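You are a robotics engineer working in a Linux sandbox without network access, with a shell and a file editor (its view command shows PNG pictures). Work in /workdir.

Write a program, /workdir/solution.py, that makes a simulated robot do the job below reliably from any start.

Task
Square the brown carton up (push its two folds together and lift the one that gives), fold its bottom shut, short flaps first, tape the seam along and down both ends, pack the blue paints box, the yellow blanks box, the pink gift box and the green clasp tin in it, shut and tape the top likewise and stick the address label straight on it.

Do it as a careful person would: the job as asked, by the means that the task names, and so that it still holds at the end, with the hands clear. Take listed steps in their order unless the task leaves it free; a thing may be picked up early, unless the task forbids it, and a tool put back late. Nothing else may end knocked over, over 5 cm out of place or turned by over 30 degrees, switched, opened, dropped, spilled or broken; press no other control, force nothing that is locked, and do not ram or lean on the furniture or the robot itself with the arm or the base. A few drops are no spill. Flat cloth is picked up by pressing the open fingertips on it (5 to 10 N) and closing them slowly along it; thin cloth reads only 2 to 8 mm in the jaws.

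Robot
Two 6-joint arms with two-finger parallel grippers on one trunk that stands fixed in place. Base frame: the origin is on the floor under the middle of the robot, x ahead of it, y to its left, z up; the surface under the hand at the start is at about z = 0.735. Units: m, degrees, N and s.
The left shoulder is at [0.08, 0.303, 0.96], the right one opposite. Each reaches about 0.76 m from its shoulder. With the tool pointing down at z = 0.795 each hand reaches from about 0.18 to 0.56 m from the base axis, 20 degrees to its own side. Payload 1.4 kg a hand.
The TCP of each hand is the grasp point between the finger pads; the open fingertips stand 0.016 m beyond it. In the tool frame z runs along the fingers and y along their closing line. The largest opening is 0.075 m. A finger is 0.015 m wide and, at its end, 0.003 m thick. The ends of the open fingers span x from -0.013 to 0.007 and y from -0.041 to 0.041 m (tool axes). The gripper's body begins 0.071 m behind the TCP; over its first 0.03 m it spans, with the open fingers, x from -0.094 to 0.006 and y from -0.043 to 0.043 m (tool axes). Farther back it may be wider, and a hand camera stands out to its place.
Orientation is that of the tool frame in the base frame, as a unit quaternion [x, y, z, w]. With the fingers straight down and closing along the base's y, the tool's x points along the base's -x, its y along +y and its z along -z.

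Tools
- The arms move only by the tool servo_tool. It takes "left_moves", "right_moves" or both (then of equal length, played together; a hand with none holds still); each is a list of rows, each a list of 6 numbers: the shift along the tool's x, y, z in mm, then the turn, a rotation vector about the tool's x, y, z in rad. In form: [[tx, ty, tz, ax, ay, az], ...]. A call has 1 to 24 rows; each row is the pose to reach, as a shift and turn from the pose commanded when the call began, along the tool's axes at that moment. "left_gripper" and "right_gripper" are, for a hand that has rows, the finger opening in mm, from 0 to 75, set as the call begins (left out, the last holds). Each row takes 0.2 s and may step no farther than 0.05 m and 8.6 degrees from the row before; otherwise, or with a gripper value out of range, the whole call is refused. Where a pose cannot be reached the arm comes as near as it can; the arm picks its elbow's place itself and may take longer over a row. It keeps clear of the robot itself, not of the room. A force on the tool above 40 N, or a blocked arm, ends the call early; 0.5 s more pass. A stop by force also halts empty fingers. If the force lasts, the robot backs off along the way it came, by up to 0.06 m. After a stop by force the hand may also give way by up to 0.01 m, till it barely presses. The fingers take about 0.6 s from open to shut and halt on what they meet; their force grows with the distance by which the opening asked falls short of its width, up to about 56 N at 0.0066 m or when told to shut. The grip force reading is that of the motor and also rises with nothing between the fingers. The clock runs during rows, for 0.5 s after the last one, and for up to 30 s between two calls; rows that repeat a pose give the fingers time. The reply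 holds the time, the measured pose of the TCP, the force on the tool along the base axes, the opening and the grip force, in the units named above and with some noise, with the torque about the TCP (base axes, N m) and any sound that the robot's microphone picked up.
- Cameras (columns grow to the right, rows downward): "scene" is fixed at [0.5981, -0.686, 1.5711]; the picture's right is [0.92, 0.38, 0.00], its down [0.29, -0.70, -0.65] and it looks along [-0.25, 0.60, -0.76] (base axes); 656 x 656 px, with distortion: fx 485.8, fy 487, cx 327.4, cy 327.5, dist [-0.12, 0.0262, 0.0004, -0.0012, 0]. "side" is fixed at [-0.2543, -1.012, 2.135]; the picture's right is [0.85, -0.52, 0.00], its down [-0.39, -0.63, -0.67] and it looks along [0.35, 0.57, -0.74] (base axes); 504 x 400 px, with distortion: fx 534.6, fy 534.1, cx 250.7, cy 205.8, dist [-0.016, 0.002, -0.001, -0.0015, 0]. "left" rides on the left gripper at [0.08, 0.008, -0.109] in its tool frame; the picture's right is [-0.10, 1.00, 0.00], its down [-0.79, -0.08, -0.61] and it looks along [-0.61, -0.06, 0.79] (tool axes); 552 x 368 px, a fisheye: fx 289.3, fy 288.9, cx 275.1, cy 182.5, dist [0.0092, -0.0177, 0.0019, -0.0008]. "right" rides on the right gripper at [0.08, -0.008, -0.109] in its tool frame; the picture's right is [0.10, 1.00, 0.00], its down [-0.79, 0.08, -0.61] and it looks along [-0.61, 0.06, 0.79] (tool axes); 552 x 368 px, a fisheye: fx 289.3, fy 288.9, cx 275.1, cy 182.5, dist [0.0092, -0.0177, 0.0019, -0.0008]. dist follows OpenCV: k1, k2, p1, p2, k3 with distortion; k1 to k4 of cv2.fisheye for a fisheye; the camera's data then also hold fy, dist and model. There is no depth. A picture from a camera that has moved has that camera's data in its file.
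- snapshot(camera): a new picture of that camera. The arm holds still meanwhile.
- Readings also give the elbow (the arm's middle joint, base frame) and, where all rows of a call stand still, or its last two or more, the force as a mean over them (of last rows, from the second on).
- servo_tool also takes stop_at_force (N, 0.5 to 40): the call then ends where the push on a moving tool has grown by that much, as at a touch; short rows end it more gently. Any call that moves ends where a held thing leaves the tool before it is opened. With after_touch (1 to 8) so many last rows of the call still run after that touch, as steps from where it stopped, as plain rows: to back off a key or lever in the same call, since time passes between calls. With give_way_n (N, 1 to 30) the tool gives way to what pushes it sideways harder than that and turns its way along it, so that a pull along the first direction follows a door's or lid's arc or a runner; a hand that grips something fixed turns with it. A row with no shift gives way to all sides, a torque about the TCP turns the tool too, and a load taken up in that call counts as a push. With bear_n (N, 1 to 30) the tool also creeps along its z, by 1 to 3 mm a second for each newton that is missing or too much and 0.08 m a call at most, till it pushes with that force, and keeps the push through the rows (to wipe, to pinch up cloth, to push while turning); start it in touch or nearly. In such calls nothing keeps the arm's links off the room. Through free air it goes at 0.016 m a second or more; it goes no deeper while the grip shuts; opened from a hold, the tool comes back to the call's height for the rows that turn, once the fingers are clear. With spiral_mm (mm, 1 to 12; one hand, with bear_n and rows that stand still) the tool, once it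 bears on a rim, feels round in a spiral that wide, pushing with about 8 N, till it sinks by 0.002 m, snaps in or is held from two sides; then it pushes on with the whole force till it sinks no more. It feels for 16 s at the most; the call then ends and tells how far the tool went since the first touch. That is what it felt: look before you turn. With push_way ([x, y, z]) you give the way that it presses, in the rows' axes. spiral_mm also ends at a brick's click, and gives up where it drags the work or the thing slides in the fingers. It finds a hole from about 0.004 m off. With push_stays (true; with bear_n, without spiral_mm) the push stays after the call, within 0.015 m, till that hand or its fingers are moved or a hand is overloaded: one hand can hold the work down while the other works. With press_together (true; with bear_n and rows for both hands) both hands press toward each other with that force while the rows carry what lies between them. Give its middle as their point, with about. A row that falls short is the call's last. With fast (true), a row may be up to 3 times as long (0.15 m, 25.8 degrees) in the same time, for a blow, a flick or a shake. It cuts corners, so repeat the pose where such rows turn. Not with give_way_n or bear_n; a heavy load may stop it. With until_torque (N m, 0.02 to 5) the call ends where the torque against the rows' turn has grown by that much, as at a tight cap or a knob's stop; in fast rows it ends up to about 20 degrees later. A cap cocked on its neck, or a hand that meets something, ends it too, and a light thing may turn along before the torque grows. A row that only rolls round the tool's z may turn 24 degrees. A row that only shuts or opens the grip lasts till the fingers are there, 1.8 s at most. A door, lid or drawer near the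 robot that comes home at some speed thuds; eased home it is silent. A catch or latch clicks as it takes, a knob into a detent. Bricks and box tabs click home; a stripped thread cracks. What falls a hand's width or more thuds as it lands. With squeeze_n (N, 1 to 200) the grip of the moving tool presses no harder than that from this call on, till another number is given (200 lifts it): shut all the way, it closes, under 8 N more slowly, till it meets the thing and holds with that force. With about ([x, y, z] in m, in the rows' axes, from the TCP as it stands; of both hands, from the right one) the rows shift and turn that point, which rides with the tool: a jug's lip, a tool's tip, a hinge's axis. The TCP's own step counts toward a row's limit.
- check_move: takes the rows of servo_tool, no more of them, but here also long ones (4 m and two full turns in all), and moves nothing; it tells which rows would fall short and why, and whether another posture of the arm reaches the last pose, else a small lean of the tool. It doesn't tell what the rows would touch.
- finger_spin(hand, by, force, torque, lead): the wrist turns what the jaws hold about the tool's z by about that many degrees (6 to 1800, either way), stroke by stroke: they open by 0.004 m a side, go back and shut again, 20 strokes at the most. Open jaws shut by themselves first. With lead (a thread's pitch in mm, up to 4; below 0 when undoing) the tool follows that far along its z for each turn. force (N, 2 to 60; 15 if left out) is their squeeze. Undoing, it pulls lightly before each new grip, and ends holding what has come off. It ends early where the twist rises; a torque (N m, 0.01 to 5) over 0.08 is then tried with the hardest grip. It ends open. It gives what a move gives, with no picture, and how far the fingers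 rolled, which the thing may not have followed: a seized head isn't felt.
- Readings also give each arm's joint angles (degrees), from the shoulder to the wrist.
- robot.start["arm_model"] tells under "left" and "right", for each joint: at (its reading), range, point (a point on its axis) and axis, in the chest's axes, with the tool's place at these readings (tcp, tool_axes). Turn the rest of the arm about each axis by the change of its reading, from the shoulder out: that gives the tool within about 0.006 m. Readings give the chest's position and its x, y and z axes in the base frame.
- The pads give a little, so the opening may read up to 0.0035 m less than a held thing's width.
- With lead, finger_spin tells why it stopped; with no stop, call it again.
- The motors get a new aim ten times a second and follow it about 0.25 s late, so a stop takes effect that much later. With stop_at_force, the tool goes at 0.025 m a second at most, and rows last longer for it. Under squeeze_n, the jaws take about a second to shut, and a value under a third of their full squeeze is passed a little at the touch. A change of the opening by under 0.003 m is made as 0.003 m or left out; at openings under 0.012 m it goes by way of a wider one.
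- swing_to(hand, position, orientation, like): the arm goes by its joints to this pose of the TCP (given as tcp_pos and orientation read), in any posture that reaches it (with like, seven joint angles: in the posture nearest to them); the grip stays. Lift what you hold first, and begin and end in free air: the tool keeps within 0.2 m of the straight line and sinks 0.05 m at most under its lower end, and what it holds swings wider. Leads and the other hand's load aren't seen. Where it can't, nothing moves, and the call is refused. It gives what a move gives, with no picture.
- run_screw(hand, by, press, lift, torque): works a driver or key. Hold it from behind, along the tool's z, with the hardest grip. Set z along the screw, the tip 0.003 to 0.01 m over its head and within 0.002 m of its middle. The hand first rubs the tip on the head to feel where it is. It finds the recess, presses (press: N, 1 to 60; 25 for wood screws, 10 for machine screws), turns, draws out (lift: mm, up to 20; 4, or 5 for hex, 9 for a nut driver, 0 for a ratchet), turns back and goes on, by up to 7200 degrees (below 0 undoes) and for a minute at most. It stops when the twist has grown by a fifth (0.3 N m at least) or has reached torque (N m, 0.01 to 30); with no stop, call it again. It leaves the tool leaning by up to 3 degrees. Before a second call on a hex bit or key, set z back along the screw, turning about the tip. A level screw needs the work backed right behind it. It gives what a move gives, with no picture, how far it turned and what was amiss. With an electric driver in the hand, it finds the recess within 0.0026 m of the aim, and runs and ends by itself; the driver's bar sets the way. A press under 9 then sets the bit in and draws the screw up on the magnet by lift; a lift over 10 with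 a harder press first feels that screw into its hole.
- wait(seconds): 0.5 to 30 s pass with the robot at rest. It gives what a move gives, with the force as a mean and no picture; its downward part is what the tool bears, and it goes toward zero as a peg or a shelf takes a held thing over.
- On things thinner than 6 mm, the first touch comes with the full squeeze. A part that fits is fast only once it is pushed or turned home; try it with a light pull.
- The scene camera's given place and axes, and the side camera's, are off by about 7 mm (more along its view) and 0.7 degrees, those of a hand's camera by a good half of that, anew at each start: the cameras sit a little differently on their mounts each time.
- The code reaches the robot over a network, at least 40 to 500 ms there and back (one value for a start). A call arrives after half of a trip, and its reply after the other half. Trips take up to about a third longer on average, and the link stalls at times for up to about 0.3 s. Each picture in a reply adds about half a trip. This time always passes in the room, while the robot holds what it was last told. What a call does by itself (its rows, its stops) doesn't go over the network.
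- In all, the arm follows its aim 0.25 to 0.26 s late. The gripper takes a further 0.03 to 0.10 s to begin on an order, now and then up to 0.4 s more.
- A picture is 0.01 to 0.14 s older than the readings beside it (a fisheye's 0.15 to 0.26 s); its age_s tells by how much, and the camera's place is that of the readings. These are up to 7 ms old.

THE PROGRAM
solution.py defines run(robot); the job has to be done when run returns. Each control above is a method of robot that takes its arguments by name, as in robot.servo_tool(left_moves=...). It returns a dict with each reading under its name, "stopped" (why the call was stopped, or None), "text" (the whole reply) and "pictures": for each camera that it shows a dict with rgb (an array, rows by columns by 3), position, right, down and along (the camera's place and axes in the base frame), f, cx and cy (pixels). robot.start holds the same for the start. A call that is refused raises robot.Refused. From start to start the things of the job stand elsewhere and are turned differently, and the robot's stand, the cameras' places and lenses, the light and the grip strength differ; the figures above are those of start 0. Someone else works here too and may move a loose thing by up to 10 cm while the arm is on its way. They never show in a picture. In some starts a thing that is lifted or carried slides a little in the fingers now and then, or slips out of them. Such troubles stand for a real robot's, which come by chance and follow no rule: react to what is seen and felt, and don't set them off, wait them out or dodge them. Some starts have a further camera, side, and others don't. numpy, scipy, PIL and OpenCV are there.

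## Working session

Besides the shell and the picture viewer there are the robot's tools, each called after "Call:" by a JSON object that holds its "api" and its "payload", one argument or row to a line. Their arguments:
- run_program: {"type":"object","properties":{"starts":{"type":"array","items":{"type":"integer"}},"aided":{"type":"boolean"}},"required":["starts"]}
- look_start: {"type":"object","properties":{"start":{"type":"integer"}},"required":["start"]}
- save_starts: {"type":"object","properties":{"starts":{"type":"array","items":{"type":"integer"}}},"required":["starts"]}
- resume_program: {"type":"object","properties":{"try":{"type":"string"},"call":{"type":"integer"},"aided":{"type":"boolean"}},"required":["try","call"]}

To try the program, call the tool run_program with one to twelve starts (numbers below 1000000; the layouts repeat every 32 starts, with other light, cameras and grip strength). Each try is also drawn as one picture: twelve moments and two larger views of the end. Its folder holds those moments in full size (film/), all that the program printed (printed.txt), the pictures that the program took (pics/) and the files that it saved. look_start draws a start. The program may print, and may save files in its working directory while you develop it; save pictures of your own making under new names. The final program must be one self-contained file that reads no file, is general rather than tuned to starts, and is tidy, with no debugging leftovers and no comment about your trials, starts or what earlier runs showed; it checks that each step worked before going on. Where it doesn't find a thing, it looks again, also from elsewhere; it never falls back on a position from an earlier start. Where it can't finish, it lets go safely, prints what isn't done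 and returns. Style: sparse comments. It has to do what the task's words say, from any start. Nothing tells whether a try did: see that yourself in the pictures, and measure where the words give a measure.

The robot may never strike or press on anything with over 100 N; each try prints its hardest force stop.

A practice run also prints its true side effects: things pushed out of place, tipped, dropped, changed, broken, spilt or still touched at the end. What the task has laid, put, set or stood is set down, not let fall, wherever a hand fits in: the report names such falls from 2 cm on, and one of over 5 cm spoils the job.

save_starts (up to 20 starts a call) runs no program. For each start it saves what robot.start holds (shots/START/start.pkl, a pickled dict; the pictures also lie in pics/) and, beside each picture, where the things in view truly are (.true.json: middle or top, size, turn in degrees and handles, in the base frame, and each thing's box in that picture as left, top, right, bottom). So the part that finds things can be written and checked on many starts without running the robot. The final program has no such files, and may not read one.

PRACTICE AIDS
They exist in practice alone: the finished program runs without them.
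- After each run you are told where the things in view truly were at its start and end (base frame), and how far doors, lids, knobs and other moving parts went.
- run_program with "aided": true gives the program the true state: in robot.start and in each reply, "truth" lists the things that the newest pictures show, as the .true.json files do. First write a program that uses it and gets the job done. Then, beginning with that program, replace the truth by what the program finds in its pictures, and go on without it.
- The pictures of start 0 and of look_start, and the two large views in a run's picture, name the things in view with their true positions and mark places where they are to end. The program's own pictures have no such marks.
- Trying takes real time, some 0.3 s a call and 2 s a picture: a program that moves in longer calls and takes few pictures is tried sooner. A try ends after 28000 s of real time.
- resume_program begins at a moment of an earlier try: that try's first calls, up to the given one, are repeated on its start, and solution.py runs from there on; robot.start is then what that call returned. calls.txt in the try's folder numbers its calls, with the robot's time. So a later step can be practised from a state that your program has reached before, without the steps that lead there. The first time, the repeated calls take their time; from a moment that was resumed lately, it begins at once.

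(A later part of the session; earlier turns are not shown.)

Call:
{"api": "run_program", "payload": {
  "starts": [10,13,23],
  "aided": true
}}

```text
start 10: the program ran to its end; ended at 169 s after 81 calls; force stops 0; side effects: none; picture: runs/049_start10/film.png
truly, at the start (base frame, m): brown carton middle [0.423, 0.124, 0.737], turned -90.0 degrees; blue paints box middle [0.332, 0.482, 0.754], turned -51.0 degrees; brown carton inside top [0.378, 0.124, 0.813], turned -90.0 degrees; yellow blanks box middle [0.291, 0.311, 0.752], turned 64.0 degrees; pink gift box middle [0.424, 0.381, 0.749], turned 3.0 degrees; green clasp tin middle [0.391, -0.422, 0.752], turned -113.0 degrees; address label middle [0.558, 0.384, 0.81], turned -90.0 degrees; brown carton back bottom flap middle [0.334, -0.026, 0.746], turned to 0.0 degrees (shut 90.0, open 0.0); brown carton back wall middle [0.423, -0.026, 0.746], turned to 178.0 degrees (shut 90.0, open 0.0); brown carton right wall middle [0.423, -0.061, 0.739], turned to 2.0 degrees (shut 90.0, open 0.0); brown carton front bottom flap middle [0.334, 0.124, 0.737], turned to 0.0 degrees (shut 90.0, open 0.0); brown carton left bottom flap middle [0.338, 0.159, 0.743], turned to 0.0 degrees (shut 90.0, open 0.0); brown carton back top flap middle [0.512, -0.026, 0.746], turned to 0.0 degrees (shut 90.0, open 0.0); brown carton left wall middle [0.423, 0.159, 0.743], turned to 2.0 degrees (shut 90.0, open 0.0); red tape gun middle [0.446, -0.252, 0.764], turned 2.0 degrees; brown carton front top flap middle [0.512, 0.124, 0.737], turned to 0.0 degrees (shut 90.0, open 0.0)
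truly, at the end (base frame, m): brown carton middle [0.423, 0.124, 0.737], turned -90.0 degrees; blue paints box middle [0.332, 0.482, 0.754], turned -51.0 degrees; brown carton inside top [0.378, 0.124, 0.813], turned -90.0 degrees; yellow blanks box middle [0.291, 0.311, 0.752], turned 64.0 degrees; pink gift box middle [0.424, 0.381, 0.749], turned 3.0 degrees; green clasp tin middle [0.391, -0.422, 0.752], turned -113.0 degrees; address label middle [0.558, 0.384, 0.81], turned -90.0 degrees; red tape gun middle [0.446, -0.252, 0.764], turned 2.0 degrees; brown carton right wall middle [0.423, -0.061, 0.739], turned to 2.0 degrees (shut 90.0, open 0.0); brown carton back bottom flap middle [0.334, -0.026, 0.746], turned to 0.0 degrees (shut 90.0, open 0.0); brown carton right top flap middle [0.508, -0.061, 0.739], turned to -0.0 degrees (shut 90.0, open 0.0); brown carton back wall middle [0.423, -0.026, 0.746], turned to 178.0 degrees (shut 90.0, open 0.0); brown carton back top flap middle [0.512, -0.026, 0.746], turned to 0.0 degrees (shut 90.0, open 0.0)
truly, parts that move: brown carton back bottom flap turns from 90 (shut) to 0 (open) degrees: 0 at the start, 0 to 0 on the way, 0 at the end; brown carton back wall turns from 90 (shut) to 0 (open) degrees: 178 at the start, 178 to 178 on the way, 178 at the end; brown carton right wall turns from 90 (shut) to 0 (open) degrees: 2 at the start, 2 to 2 on the way, 2 at the end; brown carton front bottom flap turns from 90 (shut) to 0 (open) degrees: 0 at the start, 0 to 0 on the way, 0 at the end; brown carton left bottom flap turns from 90 (shut) to 0 (open) degrees: 0 at the start, 0 to 0 on the way, 0 at the end; brown carton back top flap turns from 90 (shut) to 0 (open) degrees: 0 at the start, 0 to 0 on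 the way, 0 at the end; brown carton left wall turns from 90 (shut) to 0 (open) degrees: 2 at the start, 2 to 2 on the way, 2 at the end; brown carton front top flap turns from 90 (shut) to 0 (open) degrees: 0 at the start, 0 to 0 on the way, 0 at the end

start 13: the program ran to its end; ended at 161 s after 81 calls; force stops 0; side effects: none; picture: runs/049_start13/film.png
truly, at the start (base frame, m): brown carton middle [0.423, 0.124, 0.737], turned -90.0 degrees; blue paints box middle [0.303, 0.412, 0.754], turned -15.0 degrees; brown carton inside top [0.378, 0.124, 0.813], turned -90.0 degrees; yellow blanks box middle [0.374, 0.301, 0.752], turned 98.0 degrees; pink gift box middle [0.462, 0.449, 0.749], turned 175.0 degrees; green clasp tin middle [0.291, -0.452, 0.752], turned 125.0 degrees; address label middle [0.558, 0.384, 0.81], turned -90.0 degrees; brown carton back bottom flap middle [0.334, -0.026, 0.746], turned to 0.0 degrees (shut 90.0, open 0.0); brown carton back wall middle [0.423, -0.026, 0.746], turned to 178.0 degrees (shut 90.0, open 0.0); brown carton right wall middle [0.423, -0.061, 0.739], turned to 2.0 degrees (shut 90.0, open 0.0); brown carton front bottom flap middle [0.334, 0.124, 0.737], turned to 0.0 degrees (shut 90.0, open 0.0); brown carton left bottom flap middle [0.338, 0.159, 0.743], turned to 0.0 degrees (shut 90.0, open 0.0); label feeder middle [0.584, 0.384, 0.772], turned -90.0 degrees; brown carton left wall middle [0.423, 0.159, 0.743], turned to 2.0 degrees (shut 90.0, open 0.0); brown carton back top flap middle [0.512, -0.026, 0.746], turned to 0.0 degrees (shut 90.0, open 0.0); brown carton right top flap middle [0.508, -0.061, 0.739], turned to -0.0 degrees (shut 90.0, open 0.0)
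truly, at the end (base frame, m): brown carton middle [0.423, 0.124, 0.737], turned -90.0 degrees; blue paints box middle [0.303, 0.412, 0.754], turned -15.0 degrees; brown carton inside top [0.378, 0.124, 0.813], turned -90.0 degrees; yellow blanks box middle [0.374, 0.301, 0.752], turned 98.0 degrees; pink gift box middle [0.462, 0.449, 0.749], turned 175.0 degrees; green clasp tin middle [0.291, -0.452, 0.752], turned 125.0 degrees; address label middle [0.558, 0.384, 0.81], turned -90.0 degrees; red tape gun middle [0.446, -0.252, 0.764], turned 2.0 degrees; brown carton right wall middle [0.423, -0.061, 0.739], turned to 2.0 degrees (shut 90.0, open 0.0); brown carton back bottom flap middle [0.334, -0.026, 0.746], turned to 0.0 degrees (shut 90.0, open 0.0); brown carton right top flap middle [0.508, -0.061, 0.739], turned to -0.0 degrees (shut 90.0, open 0.0); brown carton back wall middle [0.423, -0.026, 0.746], turned to 178.0 degrees (shut 90.0, open 0.0); brown carton back top flap middle [0.512, -0.026, 0.746], turned to 0.0 degrees (shut 90.0, open 0.0)
truly, parts that move: brown carton back bottom flap turns from 90 (shut) to 0 (open) degrees: 0 at the start, 0 to 0 on the way, 0 at the end; brown carton back wall turns from 90 (shut) to 0 (open) degrees: 178 at the start, 178 to 178 on the way, 178 at the end; brown carton right wall turns from 90 (shut) to 0 (open) degrees: 2 at the start, 2 to 2 on the way, 2 at the end; brown carton front bottom flap turns from 90 (shut) to 0 (open) degrees: 0 at the start, 0 to 0 on the way, 0 at the end; brown carton left bottom flap turns from 90 (shut) to 0 (open) degrees: 0 at the start, 0 to 0 on the way, 0 at the end; brown carton left wall turns from 90 (shut) to 0 (open) degrees: 2 at the start, 2 to 2 on the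 way, 2 at the end; brown carton back top flap turns from 90 (shut) to 0 (open) degrees: 0 at the start, 0 to 0 on the way, 0 at the end; brown carton right top flap turns from 90 (shut) to 0 (open) degrees: -0 at the start, -0 to -0 on the way, -0 at the end

start 23: the program ran to its end; ended at 183 s after 81 calls; force stops 0; side effects: none; picture: runs/049_start23/film.png
truly, at the start (base frame, m): brown carton middle [0.423, 0.124, 0.737], turned -90.0 degrees; blue paints box middle [0.436, 0.464, 0.754], turned -56.0 degrees; brown carton inside top [0.378, 0.124, 0.813], turned -90.0 degrees; yellow blanks box middle [0.332, 0.394, 0.752], turned -49.0 degrees; pink gift box middle [0.406, 0.295, 0.749], turned -15.0 degrees; green clasp tin middle [0.317, -0.45, 0.752], turned 175.0 degrees; address label middle [0.558, 0.384, 0.81], turned -90.0 degrees; brown carton back bottom flap middle [0.334, -0.026, 0.746], turned to 0.0 degrees (shut 90.0, open 0.0); brown carton right bottom flap middle [0.338, -0.061, 0.739], turned to -0.0 degrees (shut 90.0, open 0.0); brown carton left bottom flap middle [0.338, 0.159, 0.743], turned to 0.0 degrees (shut 90.0, open 0.0); brown carton front bottom flap middle [0.334, 0.124, 0.737], turned to 0.0 degrees (shut 90.0, open 0.0); brown carton back wall middle [0.423, -0.026, 0.746], turned to 178.0 degrees (shut 90.0, open 0.0); brown carton right wall middle [0.423, -0.061, 0.739], turned to 2.0 degrees (shut 90.0, open 0.0); brown carton left wall middle [0.423, 0.159, 0.743], turned to 2.0 degrees (shut 90.0, open 0.0); brown carton back top flap middle [0.512, -0.026, 0.746], turned to 0.0 degrees (shut 90.0, open 0.0); brown carton right top flap middle [0.508, -0.061, 0.739], turned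 to -0.0 degrees (shut 90.0, open 0.0)
truly, at the end (base frame, m): brown carton middle [0.423, 0.124, 0.737], turned -90.0 degrees; blue paints box middle [0.436, 0.464, 0.754], turned -56.0 degrees; brown carton inside top [0.378, 0.124, 0.813], turned -90.0 degrees; yellow blanks box middle [0.332, 0.394, 0.752], turned -49.0 degrees; pink gift box middle [0.406, 0.295, 0.749], turned -15.0 degrees; green clasp tin middle [0.317, -0.45, 0.752], turned 175.0 degrees; address label middle [0.558, 0.384, 0.81], turned -90.0 degrees; red tape gun middle [0.446, -0.252, 0.764], turned 2.0 degrees; brown carton right bottom flap middle [0.338, -0.061, 0.739], turned to -0.0 degrees (shut 90.0, open 0.0); brown carton right wall middle [0.423, -0.061, 0.739], turned to 2.0 degrees (shut 90.0, open 0.0); brown carton back bottom flap middle [0.334, -0.026, 0.746], turned to 0.0 degrees (shut 90.0, open 0.0); brown carton right top flap middle [0.508, -0.061, 0.739], turned to -0.0 degrees (shut 90.0, open 0.0); brown carton back wall middle [0.423, -0.026, 0.746], turned to 178.0 degrees (shut 90.0, open 0.0); brown carton back top flap middle [0.512, -0.026, 0.746], turned to 0.0 degrees (shut 90.0, open 0.0)
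truly, parts that move: brown carton back bottom flap turns from 90 (shut) to 0 (open) degrees: 0 at the start, 0 to 0 on the way, 0 at the end; brown carton right bottom flap turns from 90 (shut) to 0 (open) degrees: -0 at the start, -0 to -0 on the way, -0 at the end; brown carton left bottom flap turns from 90 (shut) to 0 (open) degrees: 0 at the start, 0 to 0 on the way, 0 at the end; brown carton front bottom flap turns from 90 (shut) to 0 (open) degrees: 0 at the start, 0 to 0 on the way, 0 at the end; brown carton back wall turns from 90 (shut) to 0 (open) degrees: 178 at the start, 178 to 178 on the way, 178 at the end; brown carton right wall turns from 90 (shut) to 0 (open) degrees: 2 at the start, 2 to 2 on the way, 2 at the end; brown carton left wall turns from 90 (shut) to 0 (open) degrees: 2 at the start, 2 to 2 on the way, 2 at the end; brown carton back top flap turns from 90 (shut) to 0 (open) degrees: 0 at the start, 0 to 0 on the way, 0 at the end
```

```bash
cd /workdir; tail -n 4 runs/049*/log.txt | cut -c1-200; nproc; uptime
```

```text
==> runs/049_start10/log.txt <==
t0 1798205452.6698713
t1 1798205576.6100614
real time 124

==> runs/049_start13/log.txt <==
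t0 1798205454.0285447
t1 1798205577.9133146
real time 124

==> runs/049_start23/log.txt <==
t0 1798205453.8755903
t1 1798205589.201323
real time 135
2
 13:33:21 up  2:46,  0 users,  load average: 0.00, 0.03, 0.00
```

```bash
cd /workdir && ls && wc -l dev/*.py tools/* && cat dev/geo.py dev/kin.py
```

```text
dev
pics
runs
shots
solution.py
start0
tools
v
   28 dev/dbg.py
   85 dev/ex.py
  136 dev/geo.py
   64 dev/harness.py
  118 dev/job.py
   50 dev/kin.py
   65 dev/plan.py
  294 dev/rig.py
   36 dev/rig0.py
   70 dev/see0.py
   23 tools/dry.py
    5 tools/last.sh
    2 tools/log.sh
   22 tools/maps.py
   21 tools/mont.py
   13 tools/rect.py
    7 tools/tru.py
 1039 total
import math
import numpy as np
import cv2
from scipy.spatial.transform import Rotation as Rot


def vec(*a):
    return np.array(a, float)


def unit(v):
    return np.asarray(v, float) / np.linalg.norm(v)


def frame(p=(0, 0, 0), R=None):
    T = np.eye(4)
    T[:3, 3] = p
    if R is not None:
        T[:3, :3] = R
    return T


def turn(axis, deg):
    return cv2.Rodrigues(unit(axis) * np.radians(deg))[0]


def rx(deg):
    c, s = math.cos(math.radians(deg)), math.sin(math.radians(deg))
    return np.array([(1, 0, 0), (0, c, -s), (0, s, c)])


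def ry(deg):
    c, s = math.cos(math.radians(deg)), math.sin(math.radians(deg))
    return np.array([(c, 0, s), (0, 1, 0), (-s, 0, c)])


def rz(deg):
    c, s = math.cos(math.radians(deg)), math.sin(math.radians(deg))
    return np.array([(c, -s, 0), (s, c, 0), (0, 0, 1)])


def inv(T):
    return frame(-T[:3, :3].T @ T[:3, 3], T[:3, :3].T)


def at(T, p):
    return np.asarray(p, float) @ T[:3, :3].T + T[:3, 3]


def rotvec(R):
    return Rot.from_matrix(R).as_rotvec()


def twist(x):
    return frame(x[:3], cv2.Rodrigues(np.array(x[3:6], float))[0])


def shifted(T, d):
    return frame(T[:3, 3] + d, T[:3, :3])


def blend(A, B, s):
    w = rotvec(A[:3, :3].T @ B[:3, :3])
    return frame(A[:3, 3] * (1 - s) + B[:3, 3] * s, A[:3, :3] @ Rot.from_rotvec(w * s).as_matrix())


def apart(A, B):
    return np.linalg.norm(A[:3, 3] - B[:3, 3]), np.degrees(np.linalg.norm(rotvec(A[:3, :3].T @ B[:3, :3])))


def wrap(deg, period=360):
    return (deg + period / 2) % period - period / 2


def heading(v):
    return np.degrees(np.arctan2(v[1], v[0]))


DOWN = np.diag([-1.0, 1.0, -1.0])


def down(yaw=0, pitch=0, roll=0):
    """Fingers down, leaned forward by pitch towards the heading yaw, then rolled."""
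    return rz(yaw) @ ry(-pitch) @ DOWN @ rz(roll)


class View:
    """One picture with its lens and pose."""

    def __init__(self, pic, name=''):
        self.name, self.rgb = name, np.ascontiguousarray(pic['rgb'])
        axes = np.column_stack([pic['right'], pic['down'], pic['along']])
        self.T = frame(pic['position'], Rot.from_matrix(axes).as_matrix())
        self.f = vec(pic['f'], pic.get('fy', pic['f']))
        self.c = vec(pic['cx'], pic['cy'])
        self.k = np.array(pic.get('dist', np.zeros(5)), float)
        self.fisheye = pic.get('model') == 'fisheye'
        self.h, self.w = self.rgb.shape[:2]

    def lens(self, P):
        k = self.k
        if self.fisheye:
            r = np.hypot(P[..., 0], P[..., 1]) + 1e-12
            t = np.arctan2(r, P[..., 2])
            u = np.minimum(t, 1.4) ** 2
            s = t * (1 + u * (k[0] + u * (k[1] + u * (k[2] + u * k[3])))) / r
            return P[..., :2] * s[..., None] * self.f + self.c
        z = np.maximum(P[..., 2], 1e-3)
        x, y = P[..., 0] / z, P[..., 1] / z
        u = np.minimum(x * x + y * y, 1.5)
        s = 1 + u * (k[0] + u * (k[1] + u * k[4]))
        xd = x * s + 2 * k[2] * x * y + k[3] * (u + 2 * x * x)
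        yd = y * s + k[2] * (u + 2 * y * y) + 2 * k[3] * x * y
        return np.stack([xd, yd], -1) * self.f + self.c

    def pixel(self, P, T=None):
        return self.lens(at(inv(self.T if T is None else T), P))

    def local_ray(self, uv):
        uv = np.asarray(uv, float)
        m = (uv - self.c) / self.f
        for _ in range(12):
            if self.fisheye:
                t = np.linalg.norm(m, axis=-1, keepdims=True) + 1e-12
                d = np.concatenate([m * np.sin(t) / t, np.cos(t)], -1)
            else:
                d = np.concatenate([m, np.ones_like(m[..., :1])], -1)
            m = m + (uv - self.lens(d)) / self.f
        return d / np.linalg.norm(d, axis=-1, keepdims=True)

    def ray(self, uv):
        return self.local_ray(uv) @ self.T[:3, :3].T

    def ground(self, uv, z):
        d = self.ray(uv)
        return self.T[:3, 3] + d * ((z - self.T[2, 3]) / np.minimum(d[..., 2], -1e-3))[..., None]
from geo import *

UPPER, FORE, CRANK, NECK = 0.264, 0.2522, 13.76, 0.074
WRIST = vec(-0.044, 0, -0.1664)
LOW, HIGH = vec(-140, -86, 4, -86, -86, -116), vec(140, 116, 173, 86, 86, 116)


def forward(side, q):
    """Tool pose and the six joint axes (point, direction) for the angles heading, shoulder, elbow, pitch, yaw, roll."""
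    base = vec(0.06, 0.3 * side, 0.96)
    H = rz(q[0])
    n = H[:, 1]
    shoulder = base + 0.02 * H[:, 0]
    elbow = shoulder + UPPER * (H @ ry(q[1]))[:, 2]
    knuckle = elbow + FORE * (H @ ry(q[1] + q[2] - CRANK))[:, 2]
    N = H @ ry(q[1] + q[2] + q[3])
    wrist = knuckle + NECK * N[:, 2]
    R = N @ rx(-q[4]) @ rz(q[5])
    points = np.array([base, shoulder, elbow, knuckle, wrist, wrist])
    axes = np.array([(0, 0, 1), n, n, n, -N[:, 0], R[:, 2]])
    return frame(wrist - R @ WRIST, R), points, axes


def inverse(side, T):
    """Joint angles for a tool pose and how many degrees they stay off their ends (negative: out of reach)."""
    w = at(T, WRIST) - vec(0.06, 0.3 * side, 0.96)
    h = heading(w)
    H = rz(h)
    R, w = H.T @ T[:3, :3], H.T @ w
    pitch = np.degrees(np.arctan2(R[0, 2], R[2, 2])) % 360
    pitch -= 360 * (pitch > 300)
    yaw = np.degrees(np.arcsin(np.clip(R[1, 2], -1, 1)))
    roll = np.degrees(np.arctan2(R[1, 0], R[1, 1]))
    a, b = w[0] - 0.02 - NECK * np.sin(np.radians(pitch)), w[2] - NECK * np.cos(np.radians(pitch))
    c = (a * a + b * b - UPPER ** 2 - FORE ** 2) / (2 * UPPER * FORE)
    bend = np.arccos(np.clip(c, -1, 1))
    shoulder = np.degrees(np.arctan2(a, b) - np.arctan2(FORE * np.sin(bend), UPPER + FORE * np.cos(bend)))
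    elbow = np.degrees(bend) + CRANK
    q = vec(h, shoulder, elbow, pitch - shoulder - elbow, yaw, roll)
    room = min((q - LOW).min(), (HIGH - q).min(), (0.96 - c) * 150)
    return q, room


def joints_of(side, read):
    return vec(-side * read[0], read[1], read[3], read[4], side * (read[5] - 90), -side * read[6])


def jacobian(side, q, point=None):
    T, P, A = forward(side, q)
    return np.hstack([np.cross(A, (T[:3, 3] if point is None else point) - P), A]).T
```

```bash
cd /workdir && cat dev/rig.py
```

```text
from kin import *
from scipy.spatial.distance import cdist

TABLE = 0.735
DRAG = vec(0.3, 1.4, 1.15, 1.8, 1.6, 2.2)
STIFF = np.radians(vec(80, 80, 80, 10, 10, 10))
SAG = vec(0, 0, -0.3, 0.45, 0, 0)
ERROR_MEAN = np.r_[np.zeros(6), 0.25, 0.15, 0.1, 0.5, 0.5, 1.0, np.zeros(2), np.zeros(5), np.zeros(6)]
ERROR_SPREAD = np.r_[1.0, 1.5, 1.5, 3, 2, 4, 0.15, 0.12, 0.1, 0.35, 0.3, 0.6, 0.8, 0.5, 7, 6, 3, 0.5, 1.0, 4, 4, 4, 0.35, 0.35, 0.35]
MM_DEG = np.r_[[1e-3] * 3, [np.pi / 180] * 3]
FREE_LOW = np.maximum(LOW + 6, (-100, -50, 35, -90, -90, -120))
TIP = vec(-0.003, 0, 0.016)


def tip(p, R, point=TIP):
    """The tool pose that has this point of the hand at p."""
    return frame(vec(*p) - R @ vec(*point), R)


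class Failure(Exception):
    pass


def hand_balls(width):
    """The hand as spheres (x, y, z, radius) in the tool frame."""
    balls = [(x, y * (width / 2 + 0.0015 + 0.0125 * t), 0.014 - 0.087 * t, 0.002 + 0.0125 * t)
             for t in (0, 0.15, 0.33, 0.55, 0.8) for y in (-1, 1)
             for x in np.linspace(0.005 - 0.012 * t, -0.011 - 0.068 * t, 2 + int(3 * t))]
    balls += [(x, y, -0.088, 0.019) for x in (-0.077, -0.044, -0.011) for y in (-0.033, 0, 0.033)]
    balls += [(-0.044, 0, z, 0.038) for z in (-0.13, -0.165, -0.2)]
    return np.array(balls + [(0.085, 0, -0.115, 0.022), (0.045, 0, -0.125, 0.015), (0.015, 0, -0.13, 0.015)])


def placed(T, balls):
    return np.c_[at(T, balls[:, :3]), balls[:, 3]]


def ball_gap(a, b):
    return (cdist(a[:, :3], b[:, :3]) - a[:, 3:] - b[:, 3]).min()


class Space(dict):
    """What the arms keep clear of: for each name, boxes as (frame, half sizes)."""

    def ruler(self, without=()):
        boxes = [(frame((0, 0, 0.75)), (0.12, 0.42, 0.21)), (frame((0, 0, 1.2)), (0.05, 0.06, 0.4))]
        boxes += [box for name, group in self.items() if name not in without for box in group]
        frames, halves = (np.array(part) for part in zip(*boxes))

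        def gap(balls):
            d = np.abs((balls[:, :3] - frames[:, None, :3, 3]) @ frames[:, :3, :3]) - halves[:, None]
            d = np.linalg.norm(np.maximum(d, 0), axis=2) + np.minimum(d.max(2), 0)
            return (np.minimum(d.min(0), balls[:, 2] - TABLE) - balls[:, 3]).min()
        return gap


class Arm:
    """An arm's commanded pose and a model of where its hand truly is.

    error holds joint offsets, backlash, wrist droop, the base's misplacement and the camera's.
    """

    weight, heavy, cargo = 0.0, np.zeros(3), np.zeros((0, 4))

    def __init__(self, name, side, reading):
        self.name, self.side = name, side
        self.error = ERROR_MEAN.copy()
        self.way, self.trim = np.zeros(6), np.zeros(6)
        self.push, self.contact = np.zeros(3), vec(0, 0, 0.016)
        self.note(reading)
        self.sent = self.read
        self.aim = self.link(self.motor, self.way)

    def note(self, r):
        self.read = frame(r[self.name + '_tcp_pos'], Rot.from_quat(r[self.name + '_orientation']).as_matrix())
        self.motor = joints_of(self.side, r[self.name + '_joint angles'])
        self.width = r[self.name + '_grip_width']
        self.force = vec(*r[self.name + '_ft_force'])

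    def droop(self, q, e):
        _, P, A = forward(self.side, q)
        heavy = at(forward(self.side, q)[0], (-0.044, 0, -0.11))
        load = np.cross(heavy - P[3:5], (0, 0, -1))
        return np.r_[0, 0, 0, e[12:14] * np.tanh((load * A[3:5]).sum(1) / 0.02), 0]

    def stand(self, e):
        B = frame((0.06, 0.3 * self.side, 0.96))
        return B @ twist(np.r_[e[14:19], 0] * MM_DEG) @ inv(B)

    def link(self, motor, way, e=None):
        e = self.error if e is None else e
        return motor + e[:6] - e[6:12] * way + self.droop(motor, e)

    def hand(self, motor, way, e=None):
        e = self.error if e is None else e
        return self.stand(e) @ forward(self.side, self.link(motor, way, e))[0]

    @property
    def pose(self):
        return self.hand(self.motor, self.way)

    @property
    def goal(self):
        return self.stand(self.error) @ forward(self.side, self.aim)[0]

    def angles(self, T):
        return inverse(self.side, inv(self.stand(self.error)) @ T)[0]

    def room(self, T):
        q, room = inverse(self.side, inv(self.stand(self.error)) @ T)
        q = q - self.error[:6]
        return min(room + 3, (q - LOW - DRAG).min(), (HIGH - DRAG - q).min(), inverse(self.side, forward(self.side, q)[0])[1] + 3)

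    def within(self, T, margin=3):
        """The pose, leaned about the fingertips as little as it takes to be in reach."""
        end = at(T, TIP)
        across = rz(heading(end - (0.06, 0.3 * self.side, 0))) @ vec(0, -1, 0)
        for lean in [0] + [k * s for k in range(3, 64, 3) for s in (1, -1)]:
            S = tip(end, turn(across, lean) @ T[:3, :3])
            if self.room(S) >= margin:
                return S
        return T

    def shape(self, width=None):
        """A function that gives the arm from its elbow on, with what it carries, as spheres for given link angles."""
        hand, stand = np.vstack([hand_balls(self.width if width is None else width), self.cargo]), self.stand(self.error)
        share = np.linspace(0, 1, 6)[:, None]

        def balls(q):
            T, P, _ = forward(self.side, q)
            bend = P[2] - 0.06 * (rz(q[0]) @ ry(q[1] + q[2]))[:, 0]
            links = np.vstack([P[2], bend + (P[3] - bend) * share, (P[3] + P[4]) / 2])
            return placed(stand, np.vstack([placed(T, hand), np.c_[links, np.full(8, 0.036)]]))
        return balls

    def lever(self, q, point=None):
        return jacobian(self.side, q, at(forward(self.side, q)[0], self.contact if point is None else point))[:3]

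    def sag(self, q):
        return SAG + self.lever(q, self.heavy)[2] * self.weight / STIFF

    @property
    def pressing(self):
        """The force that the hand puts on what it touches, reckoned from how far the joints are held back."""
        torque = (inverse(self.side, self.sent)[0] - self.motor - self.sag(self.motor) - DRAG * self.way) * STIFF
        weight = 1 / (DRAG * STIFF + 0.1)
        return np.linalg.lstsq(self.lever(self.motor).T * weight[:, None], torque * weight, rcond=None)[0]

    def order(self, q, push=None, ease=1.0):
        """The pose to command so that the links come to q against friction and backlash, and push with that force."""
        self.push = self.push if push is None else push
        self.way = np.clip(self.way + (q - self.aim) / 0.25, -1, 1)
        self.aim = q
        e = self.error
        motor = q - e[:6] - self.droop(q - e[:6], e)
        motor += (e[6:12] + DRAG) * self.way * ease + self.sag(q) + self.trim
        motor += self.lever(q).T @ self.push / STIFF
        return forward(self.side, np.clip(motor, LOW - 1, HIGH + 1))[0]


def strides(knots, pace, n=None):
    """Joint angles at even steps along these knots, each of which is passed."""
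    lengths = np.array([np.max(np.abs(b - a) / vec(0.7, 0.7, 0.8, 1, 1, 1.1)) for a, b in zip(knots, knots[1:])]) + 1e-6
    counts = np.ceil(lengths / pace).astype(int)
    while counts.sum() < (n or 0):
        counts[np.argmax(lengths / counts)] += 1
    return [a + (b - a) * (k + 1) / m for a, b, m in zip(knots, knots[1:], counts) for k in range(m)]


class Rig:
    def __init__(self, robot):
        self.robot, self.space = robot, Space()
        self.L, self.R = Arm('left', 1, robot.start), Arm('right', -1, robot.start)
        self.arms = (self.L, self.R)
        self.cameras = [c for c in ('scene', 'side') if c in robot.start['pictures']]

    def call(self, name, **args):
        r = getattr(self.robot, name)(**args)
        if 'left_tcp_pos' in r:
            for arm in self.arms:
                arm.note(r)
        return r

    def send(self, orders, **options):
        """Play commanded poses, given for each arm in lists of equal length."""
        rows = {arm: [] for arm in orders}
        for i in range(len(next(iter(orders.values())))):
            last = {arm: rows[arm][-1] if rows[arm] else arm.sent for arm in orders}
            n = 1 + int(max(np.max(np.divide(apart(last[arm], orders[arm][i]), (0.047, 8.2))) for arm in orders))
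            for arm in orders:
                rows[arm] += [blend(last[arm], orders[arm][i], (k + 1) / n) for k in range(n)]
        total = len(next(iter(rows.values())))
        size = int(np.ceil(total / np.ceil(total / 24)))
        for first in range(0, total, size):
            args = dict(options)
            for arm in rows:
                part = rows[arm][first:first + size]
                steps = [inv(arm.sent) @ T for T in part]
                args[arm.name + '_moves'] = [np.r_[S[:3, 3] * 1000, rotvec(S[:3, :3])].tolist() for S in steps]
                arm.sent = part[-1]
            r = self.call('servo_tool', **args)
            if r['stopped'] or 'out of reach' in r['text']:
                for arm in self.arms if r['stopped'] else rows:
                    self.lost(arm, r)
                return False
        return True

    def lost(self, arm, r):
        arm.way = np.zeros(6)
        arm.sent, arm.aim = arm.read, arm.link(arm.motor, arm.way)

    def move(self, paths, step=0.03, swing=6.0, push=None, rows=1, **options):
        """Take the hands through true poses along straight lines, in step with each other."""
        paths = {arm: np.reshape(path, (-1, 4, 4)) for arm, path in paths.items()}
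        dense = {arm: [arm.goal] for arm in paths}
        for i in range(max(map(len, paths.values()))):
            ends = {arm: (dense[arm][-1], path[min(i, len(path) - 1)]) for arm, path in paths.items()}
            n = max(rows, 1 + int(max(np.max(np.divide(apart(*ends[arm]), (step, swing))) for arm in paths) - 1e-6))
            for arm in paths:
                dense[arm] += [blend(*ends[arm], (k + 1) / n) for k in range(n)]
        for arm in paths:
            if min(arm.room(T) for T in dense[arm][1:]) < min(-2.5, arm.room(dense[arm][0]) - 0.5):
                raise Failure(f'the {arm.name} hand cannot reach there')
        orders = {}
        for arm in paths:
            forces = np.linspace(arm.push, (push or {}).get(arm, arm.push), len(dense[arm]))
            orders[arm] = [arm.order(arm.angles(T), F) for T, F in zip(dense[arm][1:], forces[1:])]
        return self.send(orders, **options)

    def route(self, arm, end, balls, other):
        """Link angles from where the arm is to end that keep clear of things and of the other arm's spheres."""
        ruler, chance = self.space.ruler(), np.random.default_rng(0)
        ends = [balls(arm.aim), balls(end)]
        gaps = [min(ruler(b), ball_gap(b, other)) for b in ends]

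        def clear(q):
            b = balls(q)
            away = [np.linalg.norm(b[0, :3] - e[0, :3]) for e in ends]
            need = min(0.028, *(g + 0.15 * d - 0.002 for g, d in zip(gaps, away)))
            return ruler(b) > need and ball_gap(b, other) > need

        for k in range(900):
            n = min(k, 1 + k % 2)
            vias = [arm.aim + (end - arm.aim) * s for s in np.sort(chance.uniform(0, 1, n))]
            spread = min(5 + k / 8, 35) * vec(0.7, 0.8, 1, 1, 0.8, 0.8)
            vias = [np.clip(q + spread * (chance.normal(size=6) - (0, 0.6, 0.4, 0, 0, 0)), FREE_LOW, HIGH - 6) for q in vias]
            knots = [arm.aim, *vias, end]
            if all(map(clear, vias)) and all(map(clear, chance.permutation(strides(knots, 2.5)))):
                return knots
        return None

    def travel(self, goals, pace=7.0, **options):
        """Take the hands to true poses by their joints, round what is in the way."""
        ends = {arm: arm.angles(goals[arm]) if arm in goals else arm.aim for arm in self.arms}
        shapes = {arm: arm.shape(max(arm.width, options.get(arm.name + '_gripper', 0) / 1000)) for arm in self.arms}
        if min(arm.room(T) for arm, T in goals.items()) < -2.5:
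            raise Failure('a place is out of reach')
        for first, second in (self.arms, self.arms[::-1]):
            knots = {arm: self.route(arm, ends[arm], shapes[arm], shapes[other](q))
                     for arm, other, q in ((first, second, second.aim), (second, first, ends[first])) if arm in goals}
            if all(knots.values()):
                break
        else:
            raise Failure('there is no free way for the hands')
        n = max(len(strides(k, pace)) for k in knots.values())
        ways = {arm: strides(k, pace, n) for arm, k in knots.items()}
        if len(ways) == 1 or all(ball_gap(*map(lambda arm, q: shapes[arm](q), ways, qs)) > 0.03 for qs in zip(*ways.values())):
            return self.send({arm: [arm.order(q) for q in way] for arm, way in ways.items()}, **options)
        return all(self.send({arm: [arm.order(q) for q in strides(k, pace)]},
                             **{a: b for a, b in options.items() if arm.name in a or 'gripper' not in a})
                   for arm, k in knots.items())

    def settle(self, *arms, tolerance=0.0025, tries=3):
        """Nudge free hands until their readings agree with their goals."""
        for _ in range(tries):
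            orders = {}
            for arm in arms:
                off, turned = apart(arm.pose, arm.goal)
                if off > tolerance or turned > tolerance * 500:
                    miss = arm.aim - arm.link(arm.motor, arm.way)
                    miss *= np.abs(miss) > vec(0.12, 0.12, 0.15, 0.25, 0.3, 0.5)
                    ahead = miss * arm.way > 0
                    arm.way = np.where(miss == 0, arm.way, np.sign(miss))
                    arm.trim = np.where(ahead, arm.trim + miss, np.where(miss == 0, arm.trim, 0))
                    orders[arm] = [arm.order(arm.aim)]
            if not orders:
                break
            self.send(orders)
        for arm in arms:
            arm.trim = arm.trim * 0.5

    def grip(self, arm, mm, squeeze=200, rows=1):
        self.send({arm: [arm.sent] * rows}, **{arm.name + '_gripper': mm, 'squeeze_n': squeeze})
        return arm.width
```

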